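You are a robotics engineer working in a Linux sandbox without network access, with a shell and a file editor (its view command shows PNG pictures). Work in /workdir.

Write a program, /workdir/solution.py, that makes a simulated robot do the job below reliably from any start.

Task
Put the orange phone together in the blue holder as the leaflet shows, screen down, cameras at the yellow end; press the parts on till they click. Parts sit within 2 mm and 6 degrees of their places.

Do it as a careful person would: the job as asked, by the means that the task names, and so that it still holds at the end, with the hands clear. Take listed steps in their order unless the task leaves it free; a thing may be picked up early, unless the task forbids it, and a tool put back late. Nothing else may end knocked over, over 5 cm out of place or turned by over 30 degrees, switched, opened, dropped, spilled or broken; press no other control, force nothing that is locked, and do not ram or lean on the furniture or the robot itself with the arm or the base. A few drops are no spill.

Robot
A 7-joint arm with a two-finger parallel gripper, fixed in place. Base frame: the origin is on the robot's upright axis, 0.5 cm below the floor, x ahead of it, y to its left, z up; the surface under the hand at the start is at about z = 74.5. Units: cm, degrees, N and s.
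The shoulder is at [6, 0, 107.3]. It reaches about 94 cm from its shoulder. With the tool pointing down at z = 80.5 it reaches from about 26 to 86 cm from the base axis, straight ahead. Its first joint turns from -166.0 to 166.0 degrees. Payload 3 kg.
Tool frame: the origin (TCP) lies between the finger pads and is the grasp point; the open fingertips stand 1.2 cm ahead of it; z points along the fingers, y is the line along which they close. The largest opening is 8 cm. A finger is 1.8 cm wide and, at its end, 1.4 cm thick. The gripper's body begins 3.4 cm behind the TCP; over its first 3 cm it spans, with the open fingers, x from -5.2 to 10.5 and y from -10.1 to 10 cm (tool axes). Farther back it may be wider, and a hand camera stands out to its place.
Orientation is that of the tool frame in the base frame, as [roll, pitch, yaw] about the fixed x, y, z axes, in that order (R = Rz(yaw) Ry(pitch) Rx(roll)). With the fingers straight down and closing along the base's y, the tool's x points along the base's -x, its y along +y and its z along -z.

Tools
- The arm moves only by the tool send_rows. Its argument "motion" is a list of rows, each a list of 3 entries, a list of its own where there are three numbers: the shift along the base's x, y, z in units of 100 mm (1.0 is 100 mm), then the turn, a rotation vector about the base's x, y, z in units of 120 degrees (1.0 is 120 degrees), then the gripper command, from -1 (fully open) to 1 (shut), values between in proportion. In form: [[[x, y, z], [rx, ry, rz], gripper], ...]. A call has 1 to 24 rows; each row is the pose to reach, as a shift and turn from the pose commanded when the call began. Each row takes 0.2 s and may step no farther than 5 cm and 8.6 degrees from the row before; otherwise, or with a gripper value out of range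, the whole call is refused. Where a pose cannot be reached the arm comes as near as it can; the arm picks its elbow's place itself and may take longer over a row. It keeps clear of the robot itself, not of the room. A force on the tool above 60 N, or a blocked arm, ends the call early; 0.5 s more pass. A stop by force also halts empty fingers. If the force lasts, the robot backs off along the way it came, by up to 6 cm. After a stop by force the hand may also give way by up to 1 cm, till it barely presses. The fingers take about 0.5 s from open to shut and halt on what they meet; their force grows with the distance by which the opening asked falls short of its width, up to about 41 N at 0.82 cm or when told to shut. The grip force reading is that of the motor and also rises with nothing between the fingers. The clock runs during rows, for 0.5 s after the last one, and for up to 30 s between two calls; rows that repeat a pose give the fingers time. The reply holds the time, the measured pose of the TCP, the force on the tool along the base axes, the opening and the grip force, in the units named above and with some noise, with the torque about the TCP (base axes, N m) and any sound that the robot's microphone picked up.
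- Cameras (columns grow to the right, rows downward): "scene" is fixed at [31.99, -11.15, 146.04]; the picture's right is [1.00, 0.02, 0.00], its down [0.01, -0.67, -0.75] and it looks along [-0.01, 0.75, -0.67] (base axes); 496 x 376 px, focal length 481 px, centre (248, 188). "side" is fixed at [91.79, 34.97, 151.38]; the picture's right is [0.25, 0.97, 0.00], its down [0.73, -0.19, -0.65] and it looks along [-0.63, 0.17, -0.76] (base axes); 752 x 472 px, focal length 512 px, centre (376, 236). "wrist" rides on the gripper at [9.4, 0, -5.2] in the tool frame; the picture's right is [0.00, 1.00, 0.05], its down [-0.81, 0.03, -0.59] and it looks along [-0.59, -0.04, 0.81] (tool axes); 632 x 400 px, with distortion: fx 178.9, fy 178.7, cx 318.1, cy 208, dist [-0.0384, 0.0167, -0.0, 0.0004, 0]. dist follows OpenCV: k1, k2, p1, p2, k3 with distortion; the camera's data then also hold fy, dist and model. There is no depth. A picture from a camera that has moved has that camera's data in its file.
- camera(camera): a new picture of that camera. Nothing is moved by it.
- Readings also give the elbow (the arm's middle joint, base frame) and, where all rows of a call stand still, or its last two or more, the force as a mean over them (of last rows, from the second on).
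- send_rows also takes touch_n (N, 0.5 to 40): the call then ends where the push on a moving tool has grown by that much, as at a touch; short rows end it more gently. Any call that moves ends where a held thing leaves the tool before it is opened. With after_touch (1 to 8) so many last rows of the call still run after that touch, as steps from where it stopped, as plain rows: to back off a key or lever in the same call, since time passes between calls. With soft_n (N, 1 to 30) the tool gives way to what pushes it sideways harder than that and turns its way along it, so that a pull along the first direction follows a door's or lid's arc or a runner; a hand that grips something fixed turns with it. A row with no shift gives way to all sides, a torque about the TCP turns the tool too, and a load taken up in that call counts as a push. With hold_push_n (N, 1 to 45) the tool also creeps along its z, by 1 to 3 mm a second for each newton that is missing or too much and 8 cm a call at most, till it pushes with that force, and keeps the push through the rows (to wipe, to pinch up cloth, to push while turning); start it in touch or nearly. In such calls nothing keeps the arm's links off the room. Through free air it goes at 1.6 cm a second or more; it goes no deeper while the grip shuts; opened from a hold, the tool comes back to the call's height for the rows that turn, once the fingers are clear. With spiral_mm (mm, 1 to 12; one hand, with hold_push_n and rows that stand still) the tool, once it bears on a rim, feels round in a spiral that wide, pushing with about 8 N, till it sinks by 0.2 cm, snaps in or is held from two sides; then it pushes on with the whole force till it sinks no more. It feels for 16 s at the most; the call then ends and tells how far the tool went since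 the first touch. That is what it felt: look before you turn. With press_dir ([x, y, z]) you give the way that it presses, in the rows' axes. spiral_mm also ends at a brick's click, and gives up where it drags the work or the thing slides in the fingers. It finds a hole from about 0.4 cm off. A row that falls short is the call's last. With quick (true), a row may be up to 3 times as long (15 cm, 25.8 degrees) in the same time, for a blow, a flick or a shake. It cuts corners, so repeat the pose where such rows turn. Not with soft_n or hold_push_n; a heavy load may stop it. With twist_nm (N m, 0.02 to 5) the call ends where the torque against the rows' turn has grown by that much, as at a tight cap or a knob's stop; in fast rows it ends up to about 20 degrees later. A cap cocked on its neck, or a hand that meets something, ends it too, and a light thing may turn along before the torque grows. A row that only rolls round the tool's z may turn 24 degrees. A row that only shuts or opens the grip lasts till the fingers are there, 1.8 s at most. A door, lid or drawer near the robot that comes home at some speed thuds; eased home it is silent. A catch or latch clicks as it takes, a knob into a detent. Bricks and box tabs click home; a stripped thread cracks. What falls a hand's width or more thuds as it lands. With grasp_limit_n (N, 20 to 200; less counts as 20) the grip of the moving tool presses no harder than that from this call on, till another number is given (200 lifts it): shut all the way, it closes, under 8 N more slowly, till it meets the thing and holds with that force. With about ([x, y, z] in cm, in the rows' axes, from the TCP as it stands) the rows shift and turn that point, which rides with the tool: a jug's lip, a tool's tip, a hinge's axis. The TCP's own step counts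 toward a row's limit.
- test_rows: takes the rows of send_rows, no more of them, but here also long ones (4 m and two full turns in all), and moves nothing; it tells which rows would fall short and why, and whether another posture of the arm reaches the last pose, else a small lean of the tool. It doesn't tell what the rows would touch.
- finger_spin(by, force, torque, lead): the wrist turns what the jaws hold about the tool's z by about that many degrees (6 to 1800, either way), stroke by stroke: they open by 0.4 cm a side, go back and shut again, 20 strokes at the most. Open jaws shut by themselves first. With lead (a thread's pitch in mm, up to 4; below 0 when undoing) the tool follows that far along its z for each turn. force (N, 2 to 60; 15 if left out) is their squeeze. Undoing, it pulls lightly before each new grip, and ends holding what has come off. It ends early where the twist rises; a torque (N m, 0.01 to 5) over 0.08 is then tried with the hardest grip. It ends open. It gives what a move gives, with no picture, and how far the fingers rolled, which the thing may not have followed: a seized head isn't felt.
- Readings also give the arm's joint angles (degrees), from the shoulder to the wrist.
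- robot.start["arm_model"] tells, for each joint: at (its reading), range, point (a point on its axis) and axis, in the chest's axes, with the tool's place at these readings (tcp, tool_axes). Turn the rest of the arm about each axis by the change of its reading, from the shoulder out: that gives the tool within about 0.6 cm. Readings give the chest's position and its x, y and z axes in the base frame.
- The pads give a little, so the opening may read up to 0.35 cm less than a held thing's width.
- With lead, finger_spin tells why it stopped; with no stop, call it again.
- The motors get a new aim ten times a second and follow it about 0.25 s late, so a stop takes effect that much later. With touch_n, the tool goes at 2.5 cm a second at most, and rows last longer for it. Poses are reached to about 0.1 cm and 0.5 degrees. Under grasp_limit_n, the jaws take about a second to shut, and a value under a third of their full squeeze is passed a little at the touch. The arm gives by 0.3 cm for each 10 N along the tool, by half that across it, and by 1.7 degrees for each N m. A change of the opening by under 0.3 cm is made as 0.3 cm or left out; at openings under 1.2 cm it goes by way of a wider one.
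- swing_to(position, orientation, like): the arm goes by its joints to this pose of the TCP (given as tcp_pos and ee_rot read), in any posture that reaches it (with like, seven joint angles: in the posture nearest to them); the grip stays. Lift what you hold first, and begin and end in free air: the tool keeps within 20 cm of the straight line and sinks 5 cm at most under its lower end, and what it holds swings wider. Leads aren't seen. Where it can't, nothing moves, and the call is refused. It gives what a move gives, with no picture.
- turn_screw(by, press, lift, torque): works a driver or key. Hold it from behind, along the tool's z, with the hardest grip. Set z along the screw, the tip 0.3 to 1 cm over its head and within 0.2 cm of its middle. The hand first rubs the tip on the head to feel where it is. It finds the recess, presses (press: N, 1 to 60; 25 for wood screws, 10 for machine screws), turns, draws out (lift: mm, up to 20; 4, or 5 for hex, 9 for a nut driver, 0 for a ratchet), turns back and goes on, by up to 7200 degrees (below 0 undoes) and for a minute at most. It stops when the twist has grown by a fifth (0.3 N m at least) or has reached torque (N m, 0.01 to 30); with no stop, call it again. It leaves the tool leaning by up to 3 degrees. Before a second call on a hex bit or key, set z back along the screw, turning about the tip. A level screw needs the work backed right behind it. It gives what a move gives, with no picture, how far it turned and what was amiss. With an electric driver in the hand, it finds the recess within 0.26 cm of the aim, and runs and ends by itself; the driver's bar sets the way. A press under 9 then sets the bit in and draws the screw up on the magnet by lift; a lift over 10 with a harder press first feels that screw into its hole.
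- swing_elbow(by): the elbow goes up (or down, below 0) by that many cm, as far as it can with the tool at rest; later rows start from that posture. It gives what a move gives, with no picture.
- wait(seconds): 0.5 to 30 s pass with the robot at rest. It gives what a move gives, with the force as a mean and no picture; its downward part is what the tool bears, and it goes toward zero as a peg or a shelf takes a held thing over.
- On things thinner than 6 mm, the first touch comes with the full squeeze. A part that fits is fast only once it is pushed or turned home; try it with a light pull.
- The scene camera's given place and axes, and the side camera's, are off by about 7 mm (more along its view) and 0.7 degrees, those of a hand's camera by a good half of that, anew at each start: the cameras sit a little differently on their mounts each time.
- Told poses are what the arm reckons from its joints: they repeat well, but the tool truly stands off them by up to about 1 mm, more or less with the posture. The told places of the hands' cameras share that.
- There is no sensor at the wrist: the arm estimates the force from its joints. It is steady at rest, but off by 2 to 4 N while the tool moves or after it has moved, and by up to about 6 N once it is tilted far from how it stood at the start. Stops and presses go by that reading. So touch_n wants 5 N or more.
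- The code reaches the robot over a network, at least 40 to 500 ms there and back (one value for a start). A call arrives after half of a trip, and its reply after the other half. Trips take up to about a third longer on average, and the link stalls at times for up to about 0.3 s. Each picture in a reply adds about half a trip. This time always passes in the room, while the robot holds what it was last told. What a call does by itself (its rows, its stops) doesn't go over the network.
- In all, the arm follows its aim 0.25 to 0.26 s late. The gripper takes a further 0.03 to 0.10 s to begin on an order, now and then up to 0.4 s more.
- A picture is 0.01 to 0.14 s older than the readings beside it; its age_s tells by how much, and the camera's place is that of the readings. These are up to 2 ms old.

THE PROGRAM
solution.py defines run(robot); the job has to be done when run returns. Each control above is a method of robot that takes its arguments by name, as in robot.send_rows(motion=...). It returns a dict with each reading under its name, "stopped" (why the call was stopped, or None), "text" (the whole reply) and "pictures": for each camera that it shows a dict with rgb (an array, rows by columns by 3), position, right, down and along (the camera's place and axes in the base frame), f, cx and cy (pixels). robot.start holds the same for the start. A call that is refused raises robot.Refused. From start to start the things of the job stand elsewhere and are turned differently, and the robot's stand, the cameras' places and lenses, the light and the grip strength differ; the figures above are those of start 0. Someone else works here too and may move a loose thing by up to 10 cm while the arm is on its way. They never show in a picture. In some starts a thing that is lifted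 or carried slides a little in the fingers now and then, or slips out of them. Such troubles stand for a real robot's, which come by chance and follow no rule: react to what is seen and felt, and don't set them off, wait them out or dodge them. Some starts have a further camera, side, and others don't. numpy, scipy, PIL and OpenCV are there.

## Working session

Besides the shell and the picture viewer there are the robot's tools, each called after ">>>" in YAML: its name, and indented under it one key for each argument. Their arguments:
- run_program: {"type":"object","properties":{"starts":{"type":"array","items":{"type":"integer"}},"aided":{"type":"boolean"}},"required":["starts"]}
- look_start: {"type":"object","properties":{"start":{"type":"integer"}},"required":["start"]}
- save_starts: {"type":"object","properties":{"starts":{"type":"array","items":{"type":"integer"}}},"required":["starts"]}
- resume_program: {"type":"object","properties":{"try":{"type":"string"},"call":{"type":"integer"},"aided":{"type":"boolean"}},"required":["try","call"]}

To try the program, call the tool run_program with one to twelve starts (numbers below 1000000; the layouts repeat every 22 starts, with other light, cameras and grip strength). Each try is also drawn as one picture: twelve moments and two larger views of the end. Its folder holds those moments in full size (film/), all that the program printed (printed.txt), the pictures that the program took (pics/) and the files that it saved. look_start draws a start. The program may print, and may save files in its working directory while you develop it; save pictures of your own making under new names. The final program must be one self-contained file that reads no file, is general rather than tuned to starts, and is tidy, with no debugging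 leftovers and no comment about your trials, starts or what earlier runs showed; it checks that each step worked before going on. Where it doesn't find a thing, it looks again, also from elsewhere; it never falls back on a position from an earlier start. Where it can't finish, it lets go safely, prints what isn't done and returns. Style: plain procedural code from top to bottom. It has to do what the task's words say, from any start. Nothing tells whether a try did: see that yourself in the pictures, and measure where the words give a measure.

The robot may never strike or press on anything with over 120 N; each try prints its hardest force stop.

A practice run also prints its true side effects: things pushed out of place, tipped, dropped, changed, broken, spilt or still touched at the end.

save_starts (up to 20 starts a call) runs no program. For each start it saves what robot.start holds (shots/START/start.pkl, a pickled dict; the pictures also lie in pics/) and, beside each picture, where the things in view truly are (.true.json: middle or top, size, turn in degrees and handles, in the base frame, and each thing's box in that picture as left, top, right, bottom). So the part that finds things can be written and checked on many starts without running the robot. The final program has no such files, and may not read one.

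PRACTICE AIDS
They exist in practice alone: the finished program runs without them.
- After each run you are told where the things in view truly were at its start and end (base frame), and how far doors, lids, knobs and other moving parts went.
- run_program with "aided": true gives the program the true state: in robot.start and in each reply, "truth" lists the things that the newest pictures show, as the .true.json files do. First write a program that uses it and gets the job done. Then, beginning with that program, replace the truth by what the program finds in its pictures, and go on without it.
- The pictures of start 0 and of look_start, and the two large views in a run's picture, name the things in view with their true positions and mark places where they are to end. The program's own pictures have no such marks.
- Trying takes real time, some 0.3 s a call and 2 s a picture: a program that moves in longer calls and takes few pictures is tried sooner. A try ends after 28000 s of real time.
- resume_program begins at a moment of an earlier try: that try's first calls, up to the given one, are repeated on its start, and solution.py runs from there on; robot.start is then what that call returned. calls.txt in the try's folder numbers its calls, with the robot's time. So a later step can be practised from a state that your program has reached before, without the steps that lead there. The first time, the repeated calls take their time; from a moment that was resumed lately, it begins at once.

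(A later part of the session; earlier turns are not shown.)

```bash
cd /workdir && ls && cat src/1_head.py src/2_parts.py src/3_geom.py
```

```text
H.pkl
a.py
b.py
ba.py
core.py
dev.py
ex1.py
exlib.py
meas.py
mont.py
pics
runs
shots
solution.py
src
start0
tr.py
v
"""Put the orange phone together in the blue holder, in the order of the leaflet.

Lengths are in cm, angles in degrees, forces in N. A pose is a 4 x 4 matrix.
"""
from collections import namedtuple
from functools import lru_cache
from types import SimpleNamespace

import cv2
import numpy as np
from scipy import fft
from scipy.optimize import least_squares
from scipy.spatial.transform import Rotation

# ---------------------------------------------------------------------------
# What the things look like
# ---------------------------------------------------------------------------
# A drawing is a list of level patches at nominal size, painted in order; the first is the
# outline. x runs across the phone, y toward its camera end, z up from the part's underside.
# A patch with a wall is the top of a block that high. Only sharp patches are used to measure.

Patch = namedtuple("Patch", "x y width length radius z colour wall sharp", defaults=(0, True))

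BLACK, DARK, GREY, STEEL, WHITE = ((v, v, v) for v in (25, 50, 100, 140, 205))
GREEN, BLUE, NAVY = (50, 105, 60), (40, 70, 135), (25, 30, 75)
GOLD, YELLOW, AMBER = (190, 155, 70), (205, 175, 25), (200, 135, 20)
ORANGE, COPPER, RED = (205, 100, 25), (190, 115, 65), (185, 45, 35)


def disc(x, y, diameter, z, colour, wall=0, sharp=True):
    return Patch(x, y, diameter, diameter, diameter / 2, z, colour, wall, sharp)


def socket(x, y, width, length):
    """A socket of the main board: bright rim, dark floor and gold contact."""
    return [Patch(x, y, width + 0.3, length + 0.3, 0, 0.3, STEEL, sharp=False),
            Patch(x, y, width + 0.1, length + 0.1, 0, 0.24, DARK, sharp=False),
            Patch(x, y, 0.58 * width, 0.16, 0, 0.24, GOLD)]


DRAWINGS = {
    "holder": [
        Patch(0, 0, 8.7, 17.8, 0.8, -1.5, BLUE, 0.6, False),
        Patch(0, 8.25, 7.6, 0.9, 0.2, -1.5, YELLOW, sharp=False),
        disc(-4.8, 0, 0.85, -1.65, WHITE, sharp=False),
        disc(4.8, 0, 0.85, -1.65, WHITE, sharp=False),
        Patch(0, 0, 4.4, 12.8, 0.3, 0, DARK),
        Patch(0, 7.2, 4.0, 0.7, 0, 0.5, YELLOW, sharp=False)],
    "screen frame": [
        Patch(0, 0, 6.0, 13.6, 0.9, 0.4, DARK, 0.4, False),
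        Patch(0, 0, 5.8, 13.4, 0.8, 0.4, STEEL, sharp=False),
        Patch(0, -1.15, 5.6, 6.2, 0, 0.6, DARK, sharp=False),
        Patch(0, -1.15, 5.8, 4.3, 0, 0.4, STEEL, sharp=False),
        Patch(0, -1.15, 5.3, 5.9, 0, 0.4, GREY, sharp=False),
        Patch(-1.69, -1.15, 1.55, 5.35, 0, 0.4, WHITE),
        Patch(1.69, -1.15, 1.55, 5.35, 0, 0.4, WHITE),
        Patch(0, -1.15, 1.2, 6.0, 0, 0.4, DARK),
        Patch(-1.0, 4.05, 1.9, 2.0, 0.2, 0.4, COPPER),
        disc(1.08, 5.75, 0.44, 0.4, DARK)],
    "charge board": [
        Patch(0, 0, 5.4, 2.2, 0.5, 0.24, BLUE, 0.24),
        disc(-1.525, -0.27, 1.5, 0.34, STEEL),
        disc(-1.525, -0.27, 1.3, 0.34, BLUE),
        Patch(1.56, -0.28, 1.9, 1.7, 0, 0.34, STEEL, sharp=False),
        Patch(1.56, -0.28, 1.7, 1.5, 0, 0.34, BLUE, sharp=False),
        Patch(0, 0.65, 1.4, 0.65, 0, 0.3, NAVY, sharp=False),
        Patch(0, 0.65, 0.72, 0.16, 0, 0.24, GOLD),
        Patch(0, -0.77, 0.85, 0.65, 0, 0.57, STEEL, sharp=False)],
    "main board": [
        Patch(0, 0, 5.4, 4.4, 0.5, 0.24, GREEN, 0.24),
        *socket(-1.72, 1.22, 1.3, 1.3), *socket(-0.15, 1.22, 1.1, 1.1),
        *socket(1.68, 1.22, 1.5, 0.9), *socket(-1.11, -0.5, 2.4, 1.4),
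        *socket(1.415, -0.5, 1.6, 1.4),
        Patch(0, -1.8, 1.45, 0.7, 0, 0.3, BLACK, sharp=False),
        Patch(0, -1.8, 0.72, 0.16, 0, 0.24, GOLD)],
    "flex strip": [
        Patch(0, 0, 1.1, 6.0, 0, 0.06, AMBER),
        Patch(0, 3.2, 1.1, 0.5, 0, 0.7, AMBER, sharp=False),
        Patch(0, -3.2, 1.1, 0.5, 0, 0.7, AMBER, sharp=False),
        Patch(0, 3.65, 1.24, 0.5, 0, 0.72, STEEL, 0.3),
        Patch(0, -3.65, 1.24, 0.5, 0, 0.72, STEEL, 0.3)],
    "earpiece": [
        Patch(0, 0, 1.5, 0.9, 0, 0.42, BLACK, 0.42),
        Patch(0, 0, 1.22, 0.58, 0.24, 0.44, WHITE),
        Patch(0, 0, 0.9, 0.36, 0, 0.44, STEEL, sharp=False)],
    "memory module": [
        Patch(0, 0, 1.6, 1.4, 0, 0.36, STEEL, 0.36),
        *[Patch(x, y, 0.11, 0.3, 0, 0.36, BLACK) for x in (-0.4, 0, 0.4) for y in (-0.3, 0.3)]],
    "heat spreader": [
        Patch(0, 0, 2.4, 1.4, 0, 0.3, COPPER, 0.3)],
    "small camera": [
        Patch(0, 0, 1.1, 1.1, 0, 0.42, STEEL, 0.42, False),
        Patch(0, 0, 1.0, 1.0, 0.1, 0.46, GOLD),
        disc(0, 0, 0.68, 0.58, BLACK, 0.12),
        disc(0, 0, 0.45, 0.6, NAVY, sharp=False)],
    "large camera": [
        Patch(0, 0, 1.3, 1.3, 0, 0.42, STEEL, 0.42, False),
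        Patch(0, 0, 1.2, 1.2, 0.15, 0.46, DARK),
        disc(0, 0, 0.6, 0.6, NAVY)],
    "loudspeaker": [
        Patch(0, 0, 1.6, 1.4, 0, 0.48, WHITE, 0.48),
        Patch(0, 0, 1.24, 1.04, 0.31, 0.5, DARK),
        Patch(0, 0, 0.81, 0.62, 0.28, 0.52, STEEL)],
    "vibration motor": [
        disc(0, 0, 1.2, 0.42, STEEL, 0.42, False),
        disc(0, 0, 0.9, 0.45, RED)],
    "battery": [
        Patch(0, 0, 5.2, 5.8, 0, 0.56, YELLOW, 0.56),
        Patch(0, -0.085, 5.2, 5.2, 0, 0.56, WHITE),
        Patch(0.25, -2.1, 0.8, 0.7, 0, 0.56, STEEL, sharp=False),
        Patch(1.5, -1.95, 0.8, 0.8, 0, 0.56, STEEL, sharp=False),
        Patch(0, 0.55, 2.4, 0.3, 0, 0.56, STEEL, sharp=False)],
    "charging coil": [
        Patch(0, 0, 5.56, 4.0, 0.1, 0.44, BLACK),
        disc(0, 0, 3.52, 0.45, COPPER),
        disc(0, 0, 1.45, 0.45, BLACK)],
    "back shell": [
        Patch(0, 0, 6.0, 13.6, 0.9, 1.15, ORANGE, 1.0),
        Patch(-0.99, 5.52, 3.0, 1.45, 0.3, 1.15, DARK),
        disc(0, 2.55, 1.0, 1.15, GREY)],
    "fingerprint reader": [
        disc(0, 0, 1.4, 0.36, STEEL, 0.2, False),
        disc(0, 0, 1.12, 0.38, BLACK)],
    "lens cover": [
        Patch(0, 0, 3.5, 2.0, 0.5, 0.38, BLACK, 0.22),
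        *[disc(x, 0, d, 0.41, colour) for x in (-0.785, 0.785)
          for d, colour in ((1.02, STEEL), (0.83, NAVY))]],
}

# ---------------------------------------------------------------------------
# How they go together
# ---------------------------------------------------------------------------
Part = namedtuple("Part", "period")
PARTS = {n: Part(p) for n, p in zip(list(DRAWINGS)[1:], (360,360,360,180,180,180,180,90,90,180,1,360,180,360,1,180))}

# ---------------------------------------------------------------------------
# The robot and the workplace
# ---------------------------------------------------------------------------

TIP = 1.2                   # the fingertips stand this far ahead of the tool's origin
FULL_OPENING = 8.0
CAMERA = np.array([9.4, 0, -5.2])
HAND_CORNERS = np.array([(x, side * y, z) for side in (-1, 1) for x, y, z in (
    (0.9, 5.4, TIP), (-0.9, 5.4, TIP), (2.2, 10.1, -3.4), (-2.2, 10.1, -3.4),
    (-5.2, 3, -3.4), (11.5, 2.5, -3.4), (13.5, 2.5, -6))])
HAND_LENGTH, WRIST_OFFSET = 21.0, 8.8
ARM_SPAN = (30, 70.5)       # from shoulder to wrist, short of fully bent and fully stretched
WRIST_RANGE = (-105, 195)
LEAFLET_HALF_WIDTH = 23
PAD_ABOVE_TABLE = 2.2       # the holder's pad
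POSTS_ABOVE_TABLE = 1.5     # the posts on which the parts are laid out


class Trouble(Exception):
    """A step did not work."""


# ---------------------------------------------------------------------------
# Geometry
# ---------------------------------------------------------------------------

def make_pose(position=(0, 0, 0), turn=(0, 0, 0)):
    """The pose at this position, turned by this rotation vector."""
    pose = np.eye(4)
    pose[:3, :3] = Rotation.from_rotvec(np.radians(turn)).as_matrix()
    pose[:3, 3] = position
    return pose


def level_pose(position, yaw=0):
    return make_pose(position, (0, 0, yaw))


def raised(pose, height):
    return make_pose((0, 0, height)) @ pose


def apply(pose, points):
    return np.asarray(points, float) @ pose[:3, :3].T + pose[:3, 3]


def relative(base, pose):
    return np.linalg.inv(base) @ pose


def turn_between(start, end):
    return np.degrees(Rotation.from_matrix(end[:3, :3] @ start[:3, :3].T).as_rotvec())


def yaw_of(pose):
    return np.degrees(np.arctan2(pose[1, 0], pose[0, 0]))


def tilt_of(pose):
    return np.degrees(np.arccos(min(1, abs(pose[2, 2]))))


def wrap(angle, period=360):
    return (angle + period / 2) % period - period / 2


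def direction(yaw):
    return np.array([np.cos(np.radians(yaw)), np.sin(np.radians(yaw)), 0])


def unit(vectors):
    return vectors / (np.linalg.norm(vectors, axis=-1, keepdims=True) + 1e-9)
```

```bash
cd /workdir && cat src/4_vision.py src/5_motion.py ex1.py
```

```text
# ---------------------------------------------------------------------------
# Finding and measuring things in pictures
# ---------------------------------------------------------------------------

def camera_pose(picture):
    pose = make_pose(picture["position"])
    axes = np.column_stack([picture[key] for key in ("right", "down", "along")])
    pose[:3, :3] = Rotation.from_matrix(axes).as_matrix()
    return pose


def make_view(picture, correction):
    """A picture ready to measure in; correction is the error of the camera's told pose."""
    told = camera_pose(picture)
    return SimpleNamespace(
        image=cv2.GaussianBlur(np.float32(picture["rgb"]), (0, 0), 0.6),
        clear=np.ones(picture["rgb"].shape[:2], np.float32),
        told=told, pose=told @ correction,
        focal=np.array([picture["f"], picture.get("fy", picture["f"])]),
        centre=np.array([picture["cx"], picture["cy"]]),
        distortion=picture.get("dist", np.zeros(5)))


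def project(view, points, camera=None):
    """The pixels of base-frame points; far outside the picture for those that can't be seen."""
    camera = view.pose if camera is None else camera
    local = (points - camera[:3, 3]) @ camera[:3, :3]
    x, y = (np.clip(local[..., i] / np.maximum(local[..., 2], 1e-3), -3, 3) for i in (0, 1))
    k1, k2, p1, p2, k3 = view.distortion
    r2 = x * x + y * y
    gain = 1 + r2 * (k1 + r2 * (k2 + r2 * k3))
    u = x * gain + 2 * p1 * x * y + p2 * (r2 + 2 * x * x)
    v = y * gain + 2 * p2 * x * y + p1 * (r2 + 2 * y * y)
    return np.stack([u, v], -1) * view.focal + view.centre


def sample(image, pixels, method=cv2.INTER_LINEAR):
    return cv2.remap(image, np.float32(pixels), None, method)


def hide_box(view, pose, low, high):
    """Mark the pixels that a box covers as not to be used."""
    grid = np.meshgrid(*np.linspace(low, high, 5).T)
    pixels = project(view, apply(pose, np.stack(grid, -1).reshape(-1, 3)))
    cv2.fillConvexPoly(view.clear, cv2.convexHull(np.int32(np.round(pixels))), 0)


def outline(patch, spacing):
    """Points round a patch, and the outward normal at each."""
    points, normals = [], []
    half = np.array([patch.width, patch.length]) / 2 - patch.radius
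    for side in range(4):
        out, along = direction(90 * side), direction(90 * side + 90)
        depth, span = half[side % 2], half[1 - side % 2]
        count = int(2 * span / spacing)
        for step in np.arange(count) - (count - 1) / 2:
            points.append(out * (depth + patch.radius) + along * step * spacing)
            normals.append(out)
        count = round(np.pi / 2 * patch.radius / spacing)
        for step in np.arange(count) + 0.5:
            normals.append(direction(90 * (side + step / count)))
            points.append(out * depth + along * span + patch.radius * normals[-1])
    return np.array(points) + (patch.x, patch.y, patch.z), np.array(normals)


def paint(patches, points):
    """The colour of a drawing at these points; zero where it has none."""
    colours = np.zeros(points.shape[:-1] + (3,), np.float32)
    for patch in patches:
        half = np.array([patch.width, patch.length]) / 2 - patch.radius
        beyond = np.maximum(np.abs(points[..., :2] - (patch.x, patch.y)) - half, 0)
        colours[np.linalg.norm(beyond, axis=-1) <= patch.radius] = patch.colour
    return colours


def shades(rgb):
    """Log brightness and two hue channels, which change little with the light."""
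    red, green, blue = np.moveaxis(np.log(np.maximum(rgb, 0) + 20), -1, 0)
    return np.stack([(red + green + blue) / 3, 1.4 * (red - green),
                     0.6 * (red + green) - 1.2 * blue], -1)


def edge_field(image):
    """For each pixel the direction of the edge there, as a doubled angle; short where faint."""
    dx, dy = (cv2.Sobel(image, cv2.CV_32F, *order) / 8 for order in ((1, 0), (0, 1)))
    xx, yy, xy = (dx * dx).sum(-1), (dy * dy).sum(-1), (dx * dy).sum(-1)
    return np.stack([xx - yy, 2 * xy]) / (xx + yy + 0.003)


def square_grid(radius, cell):
    steps = np.arange(-round(radius / cell), round(radius / cell) + 1) * cell
    x, y = np.meshgrid(steps, steps)
    return np.stack([x, y, 0 * x], -1)


def face_height(name):
    """The height of the face on which most of a thing's pattern lies."""
    return next(patch.z for patch in DRAWINGS[name] if patch.sharp)


def radius_of(name):
    return np.hypot(DRAWINGS[name][0].width, DRAWINGS[name][0].length) / 2


@lru_cache(None)
def templates(name):
    """The cell size at which a thing is searched for, and its looks at every turn."""
    radius = radius_of(name)
    cell = 0.07 if radius < 1.5 else 0.12 if radius < 4 else 0.22
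    period = PARTS[name].period if name in PARTS else 360
    grid = square_grid(1.3 * radius + 2 * cell, cell)
    size = len(grid)
    fine = square_grid((3 * size - 1) / 2 * cell / 3, cell / 3)
    looks = []
    for yaw in np.arange(0, period, 10 if radius < 2.5 else 5):
        colours = paint(DRAWINGS[name], apply(level_pose((0, 0, 0), -yaw), fine))
        inside = np.float32(colours.any(-1))
        colours[inside == 0] = GREY
        inside, colours = (cv2.resize(cv2.GaussianBlur(image, (0, 0), 1.5), (size, size),
                                      interpolation=cv2.INTER_AREA) for image in (inside, colours))
        body, reach = np.float32(inside > 0.7), np.float32(inside > 0.01)
        tones = shades(colours)
        edges = edge_field(tones) * reach
        tones[..., 0] -= tones[body > 0, 0].mean()
        tones = np.moveaxis(tones, -1, 0) * body
        looks.append((yaw, np.concatenate([edges / np.linalg.norm(edges),
                                           tones / np.linalg.norm(tones), [reach, body]])))
    return cell, looks


def search(view, name, scale, centre, radius):
    """The best match (score up to 1, pose) for a thing lying level within radius of centre."""
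    cell, looks = templates(name)
    margin = looks[0][1].shape[-1] // 2
    grid = square_grid(radius / scale + margin * cell, cell) * scale + centre
    pixels = project(view, grid + (0, 0, face_height(name) * scale))
    fine = sample(view.image, cv2.resize(pixels, None, fx=2, fy=2))
    tones = shades(cv2.resize(fine, pixels.shape[:2], interpolation=cv2.INTER_AREA))
    seen = cv2.erode(np.float32(sample(view.clear, pixels) > 0.99), None)
    edges = edge_field(tones) * seen
    tones = np.moveaxis(tones - np.float32([tones[..., 0].mean(), 0, 0]), -1, 0)
    size = [fft.next_fast_len(len(grid), True)] * 2
    spectra = fft.rfft2(np.concatenate(
        [edges, tones, [(edges ** 2).sum(0), (tones ** 2).sum(0), seen]]), size)
    count = len(grid) - 2 * margin
    best = (0, None)
    for yaw, look in looks:
        kernel = np.conj(fft.rfft2(look, size))
        both = spectra[:7] * kernel
        sums = [both[:2].sum(0), both[2:5].sum(0), both[5], both[6],
                spectra[2] * kernel[6], spectra[7] * kernel[6]]
        edge, tone, edge_power, tone_power, brightness, visible = (
            fft.irfft2(np.array(sums), size)[:, :count, :count])
        area = look[6].sum()
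        edge /= np.sqrt(np.maximum(edge_power, 0) + 0.01 * area)
        tone /= np.sqrt(np.maximum(tone_power - brightness ** 2 / area, 0) + 0.002 * area)
        scores = (edge + tone) / 2 * (visible > 0.85 * area)
        row, column = np.unravel_index(scores.argmax(), scores.shape)
        if scores[row, column] > best[0]:
            best = scores[row, column], level_pose(grid[row + margin, column + margin], yaw)
    return best


@lru_cache(None)
def edge_model(name):
    """Points on a drawing's sharp edges: place, normal, wall height and colour step inward."""
    patches = DRAWINGS[name]
    found = []
    for index, patch in enumerate(patches):
        if not patch.sharp:
            continue
        points, normals = outline(patch, np.clip((patch.width + patch.length) / 30, 0.08, 0.2))
        inner, outer = points - 0.02 * normals, points + 0.02 * normals
        beside = paint(patches, outer)
        steps = unit(shades(np.float32(patch.colour)) - shades(beside))
        steps[~beside.any(-1)] = 0
        keep = ~paint(patches[index + 1:], inner).any(-1) & (beside != patch.colour).any(-1)
        found.append([a[keep] for a in (points, normals, np.full(len(keep), patch.wall), steps)])
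    return [np.concatenate(column) for column in zip(*found)]


def find_edges(view, name, scale, pose, reach):
    """Where a thing's edges lie in a view, within reach pixels of where the pose puts them."""
    points, normals, walls, steps = edge_model(name)
    outward = normals @ pose[:3, :3].T
    facing = ((view.pose[:3, 3] - apply(pose, points * scale)) * outward).sum(1) > 0
    points = points - np.outer(walls * facing, (0, 0, 1))
    places = apply(pose, points * scale)
    pixels = project(view, places)
    along = unit(project(view, places + 0.01 * np.cross(pose[:3, 2], outward)) - pixels)
    across = along[:, ::-1] * (-1, 1)
    offsets = np.arange(-reach - 0.75, reach + 0.8, 0.25)
    lines = pixels[:, None] + offsets[:, None] * across[:, None]
    profile = sum(sample(view.image, lines + k * along[:, None], cv2.INTER_CUBIC)
                  for k in (-1, 0, 1)) / 3
    strength = np.linalg.norm(profile[:, :-4] - profile[:, 4:], axis=-1)
    tones = shades(profile)
    agreement = (unit(tones[:, :-4] - tones[:, 4:]) * steps[:, None]).sum(-1)
    agreement[~steps.any(-1)] = 1
    before, here, after = strength[:, :-2], strength[:, 1:-1], strength[:, 2:]
    merit = here * (here > before) * (here >= after) * (agreement[:, 1:-1] > 0.2)
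    peak = np.arange(len(points)), merit.argmax(1)
    bend = np.minimum(before[peak] - 2 * here[peak] + after[peak], -1e-6)
    shift = offsets[peak[1] + 3] + 0.125 * (before[peak] - after[peak]) / bend
    visible = sample(view.clear, lines).min(1) > 0.99
    good = visible & (merit[peak] > 3)
    return SimpleNamespace(
        view=view, points=points[good], across=across[good], visible=visible.sum(),
        pixels=(pixels + shift[:, None] * across)[good],
        weight=np.minimum(merit[peak][good] / 15, 1))


def edge_errors(edges, scale, pose, camera=None):
    expected = project(edges.view, apply(pose, edges.points * scale), camera)
    return ((expected - edges.pixels) * edges.across).sum(1)


def fit(views, name, scale, guess, freedom, reaches=(4, 2.5, 1.5, 1.5)):
    """Fit a drawing to the views. Gives the share of its edges that agree, and its pose.

    freedom tells how far the pose may be from the guess: x, y, z and the turns about them.
    """
    def pose_at(change):
        return guess @ make_pose(*np.split(change * freedom, 2))

    def errors(change):
        return np.concatenate([edge_errors(edges, scale, pose_at(change)) * edges.weight
                               for edges in found] + [np.tile(change, 9) / 6])

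    change = np.zeros(6)
    for reach in reaches:
        found = [find_edges(view, name, scale, pose_at(change), reach) for view in views]
        change = least_squares(errors, change, loss="cauchy", f_scale=reach / 4, max_nfev=15).x
    agree = sum((np.abs(edge_errors(edges, scale, pose_at(change))) < 0.7).sum() for edges in found)
    return agree / max(sum(edges.visible for edges in found), 20), pose_at(change)


# ---------------------------------------------------------------------------
# Moving the hand
# ---------------------------------------------------------------------------

def tool_pose(reading):
    pose = make_pose(reading["tcp_pos"])
    pose[:3, :3] = Rotation.from_euler("xyz", reading["ee_rot"], degrees=True).as_matrix()
    return pose


def hand_pose(position, heading, lean=(0, 0, 0)):
    """The fingers point down and the camera looks toward heading; then the hand leans."""
    return make_pose(position, lean) @ level_pose((0, 0, 0), heading) @ np.diag([-1, 1, -1, 1])


def heading_and_lean(pose):
    lean = unit(np.cross((0, 0, -1), pose[:3, 2])) * tilt_of(pose)
    return yaw_of(make_pose(turn=-lean) @ pose) + 180, lean


def bearing(job, position):
    x, y = position[:2] - job.shoulder[:2]
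    return np.degrees(np.arctan2(y, x))


def wrist_turn(job, pose):
    """The hand's heading, counted from the way that the arm points."""
    middle = np.mean(WRIST_RANGE)
    return wrap(heading_and_lean(pose)[0] - bearing(job, pose[:3, 3]) - middle) + middle


def outward_lean(job, position, angle):
    return direction(bearing(job, position) - 90) * angle


def leaflet_gap(job, pose):
    """How far the hand stays from the leaflet."""
    if job.leaflet is None:
        return np.inf
    corners = apply(relative(job.leaflet, pose), HAND_CORNERS)
    return np.maximum(corners[:, 2], np.abs(corners[:, 0]) - LEAFLET_HALF_WIDTH).min()


def can_reach(job, pose, gap=1.0):
    flange = apply(pose, (0, 0, -HAND_LENGTH)) - job.shoulder
    along = flange @ pose[:3, 2]
    stretch = np.hypot(along, np.sqrt(flange @ flange - along ** 2) - WRIST_OFFSET)
    return (ARM_SPAN[0] < stretch < ARM_SPAN[1] and leaflet_gap(job, pose) > gap
            and WRIST_RANGE[0] < wrist_turn(job, pose) < WRIST_RANGE[1])


def path(job, start, end, step):
    """Poses from start to end, a row apart; the wrist turns the way that it has room for."""
    (heading, lean), (last_heading, last_lean) = heading_and_lean(start), heading_and_lean(end)
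    shift, tip = end[:3, 3] - start[:3, 3], last_lean - lean
    turn = (wrist_turn(job, end) - wrist_turn(job, start)
            + wrap(bearing(job, end[:3, 3]) - bearing(job, start[:3, 3])))
    count = int(max(np.linalg.norm(shift) / step, (abs(turn) + np.linalg.norm(tip)) / 8)) + 1
    return [hand_pose(start[:3, 3] + share * shift, heading + share * turn, lean + share * tip)
            for share in np.arange(1, count + 1) / count]


def send(job, steps, **options):
    """Run rows, each given as (shift, turn) from the present aim."""
    grip = 1 - 2 * min(job.opening / FULL_OPENING, 1)
    rows = [[list(np.divide(shift, 10)), list(np.divide(turn, 120)), grip] for shift, turn in steps]
    job.reading = job.robot.send_rows(motion=rows, **options)
    job.pose = tool_pose(job.reading)
    job.clicks += job.reading["text"].count("click")


def move(job, target, step=3.0, rest=0, **options):
    """Go straight to a pose. False if something stopped the hand."""
    while True:
        poses = path(job, job.pose, target, step)
        steps = [(pose[:3, 3] - job.pose[:3, 3], turn_between(job.pose, pose)) for pose in poses]
        send(job, steps[:20] if len(steps) > 20 else steps + steps[-1:] * rest, **options)
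        if job.reading["stopped"] or "out of reach" in job.reading["text"]:
            return False
        if len(steps) <= 20:
            return True


def travel(job, target):
    """Go to a pose at a height that clears the parts, and round the leaflet if need be."""
    start, end = (raised(pose, max(0, job.travel_height - pose[2, 3]))
                  for pose in (job.pose, target))
    needed = min(leaflet_gap(job, start), leaflet_gap(job, end), 2.0) - 0.2
    stops = [start, end]
    for detour in (4, 8, 14, 20):
        if all(leaflet_gap(job, pose) > needed
               for a, b in zip(stops, stops[1:]) for pose in path(job, a, b, 2.0)):
            break
        back = make_pose(detour * direction(yaw_of(job.leaflet) - 90))
        stops = [start, back @ start, back @ end, end]
    for stop in stops + [target]:
        if not np.allclose(stop[:3], job.pose[:3], rtol=0, atol=(0.02, 0.02, 0.02, 0.3)):
            if not move(job, stop, rest=1):
                raise Trouble("the arm was stopped on its way")


def set_opening(job, opening, **options):
    job.opening = opening
    send(job, [(np.zeros(3), np.zeros(3))] * 2, **options)


def feel_down(job, target, force=6):
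    """Go down to a pose, or until the hand touches something. True at a touch."""
    return not move(job, target, step=0.12, touch_n=force)


def take_view(job):
    """A picture of the wrist camera, with the fingers marked as in the way."""
    view = make_view(job.robot.camera(camera="wrist")["pictures"]["wrist"], job.correction)
    view.image *= job.white_balance
    half = job.reading["opening"] / 2
    for side in (-1, 1):
        hide_box(view, job.pose, (-1, side * (half - 0.1), -4), (1, side * (half + 1.5), TIP + 0.1))
    hide_box(view, job.pose, (-3, -12, -5), (3, 12, -1.8))
    return view


def viewpoint(job, point, heading, back, height):
    """The hand pose that has the camera behind and above a point, or None if there is none."""
    place = point - back * direction(heading) + (0, 0, height)
    for angle in range(0, 41, 4):
        pose = hand_pose((0, 0, 0), heading, outward_lean(job, point, angle))
        pose[:3, 3] = place - pose[:3, :3] @ CAMERA
        pose = raised(pose, max(0, point[2] + 1.2 - apply(pose, HAND_CORNERS)[:, 2].min()))
        if can_reach(job, pose):
            return pose
    return None


def look_at(job, point, heading, back, height):
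    """Take a view of a point, from as near to the wanted heading as the arm can."""
    for turn in (0, 15, -15, 30, -30, 50, -50, 70, -70, 90, -90, 120, -120, 150, -150, 180):
        pose = viewpoint(job, point, heading + turn, back, height)
        if pose is not None:
            travel(job, pose)
            return take_view(job)
    raise Trouble("there is no place to look from")

def run(robot):
    start = robot.start
    job = SimpleNamespace(robot=robot, reading=start, pose=tool_pose(start), opening=FULL_OPENING, clicks=0,
        shoulder=np.add(start["chest position"], start["arm_model"]["point"][0]), leaflet=None,
        correction=np.eye(4), white_balance=np.float32([1,1,1]), travel_height=95, scale=1)
    import pickle
    out={}
    sc,P=max((search(make_view(p,np.eye(4)),'holder',1,np.array([45,35,76.]),45) for p in start['pictures'].values()),key=lambda a:a[0])
    b=bearing(job,P[:3,3])
    home=hand_pose(job.shoulder+50*direction(b)-[0,0,5],b)
    r=robot.swing_to(position=list(home[:3,3]),orientation=list(Rotation.from_matrix(home[:3,:3]).as_euler('xyz',degrees=True)),like=[b,0,0,130,0,50,0]); print(r['joint angles'],r['stopped'])
    job.reading=r;job.pose=tool_pose(r)
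    v=take_view(job);out['over']=[v]
    sc,P=search(v,'holder',1,P[:3,3],30);print(sc,P[:3,3])
    job.travel_height=81
    h=yaw_of(P)+90
    out['leaf']=[look_at(job,apply(P,(x,0,0)),h,8,22) for x in (-7,0,7)]
    sc,P=search(out['leaf'][1],'holder',1,P[:3,3],6);print(sc,P[:3,3]);h=yaw_of(P)+90
    set_opening(job,0)
    travel(job,hand_pose(P[:3,3]+[0,0,4],h)); t=feel_down(job,raised(job.pose,-6)); P[2,3]=job.pose[2,3]-TIP; print('touch',t,P[2,3]); job.opening=8
    out['P']=P
    out['cal']=[look_at(job,apply(P,(0,y,0)),h+d,back,ht) for y,d,back,ht in [(0,0,7,9),(0,0,5,14),(-1,-75,5,13),(-1,75,5,13),(-1,90,10,9)]]
    job.leaflet=P@make_pose((0,10,-2.2),(62,0,0))
    out['sur']=[];out['surpos']=[]
    T=[t['centre'] for t in start['truth']]
    for x in (-40,-26,-12,12,26,40):
        for y in (-19,-8,3,14):
            p=apply(P,(x,y,-.7));d=abs(apply(np.linalg.inv(P),T)-[x,y,0])
            if ((d[:,0]<7)&(d[:,1]<5.5)).any():
                try: out['sur'].append(look_at(job,p,h,6,12));out['surpos'].append(p)
                except Trouble as e: print(e)
    for k in ('over','leaf','cal','sur'):
        for v in out[k]: v.image=v.image.astype(np.float16);v.clear=v.clear>0
    pickle.dump(out,open('views.pkl','wb'))
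```

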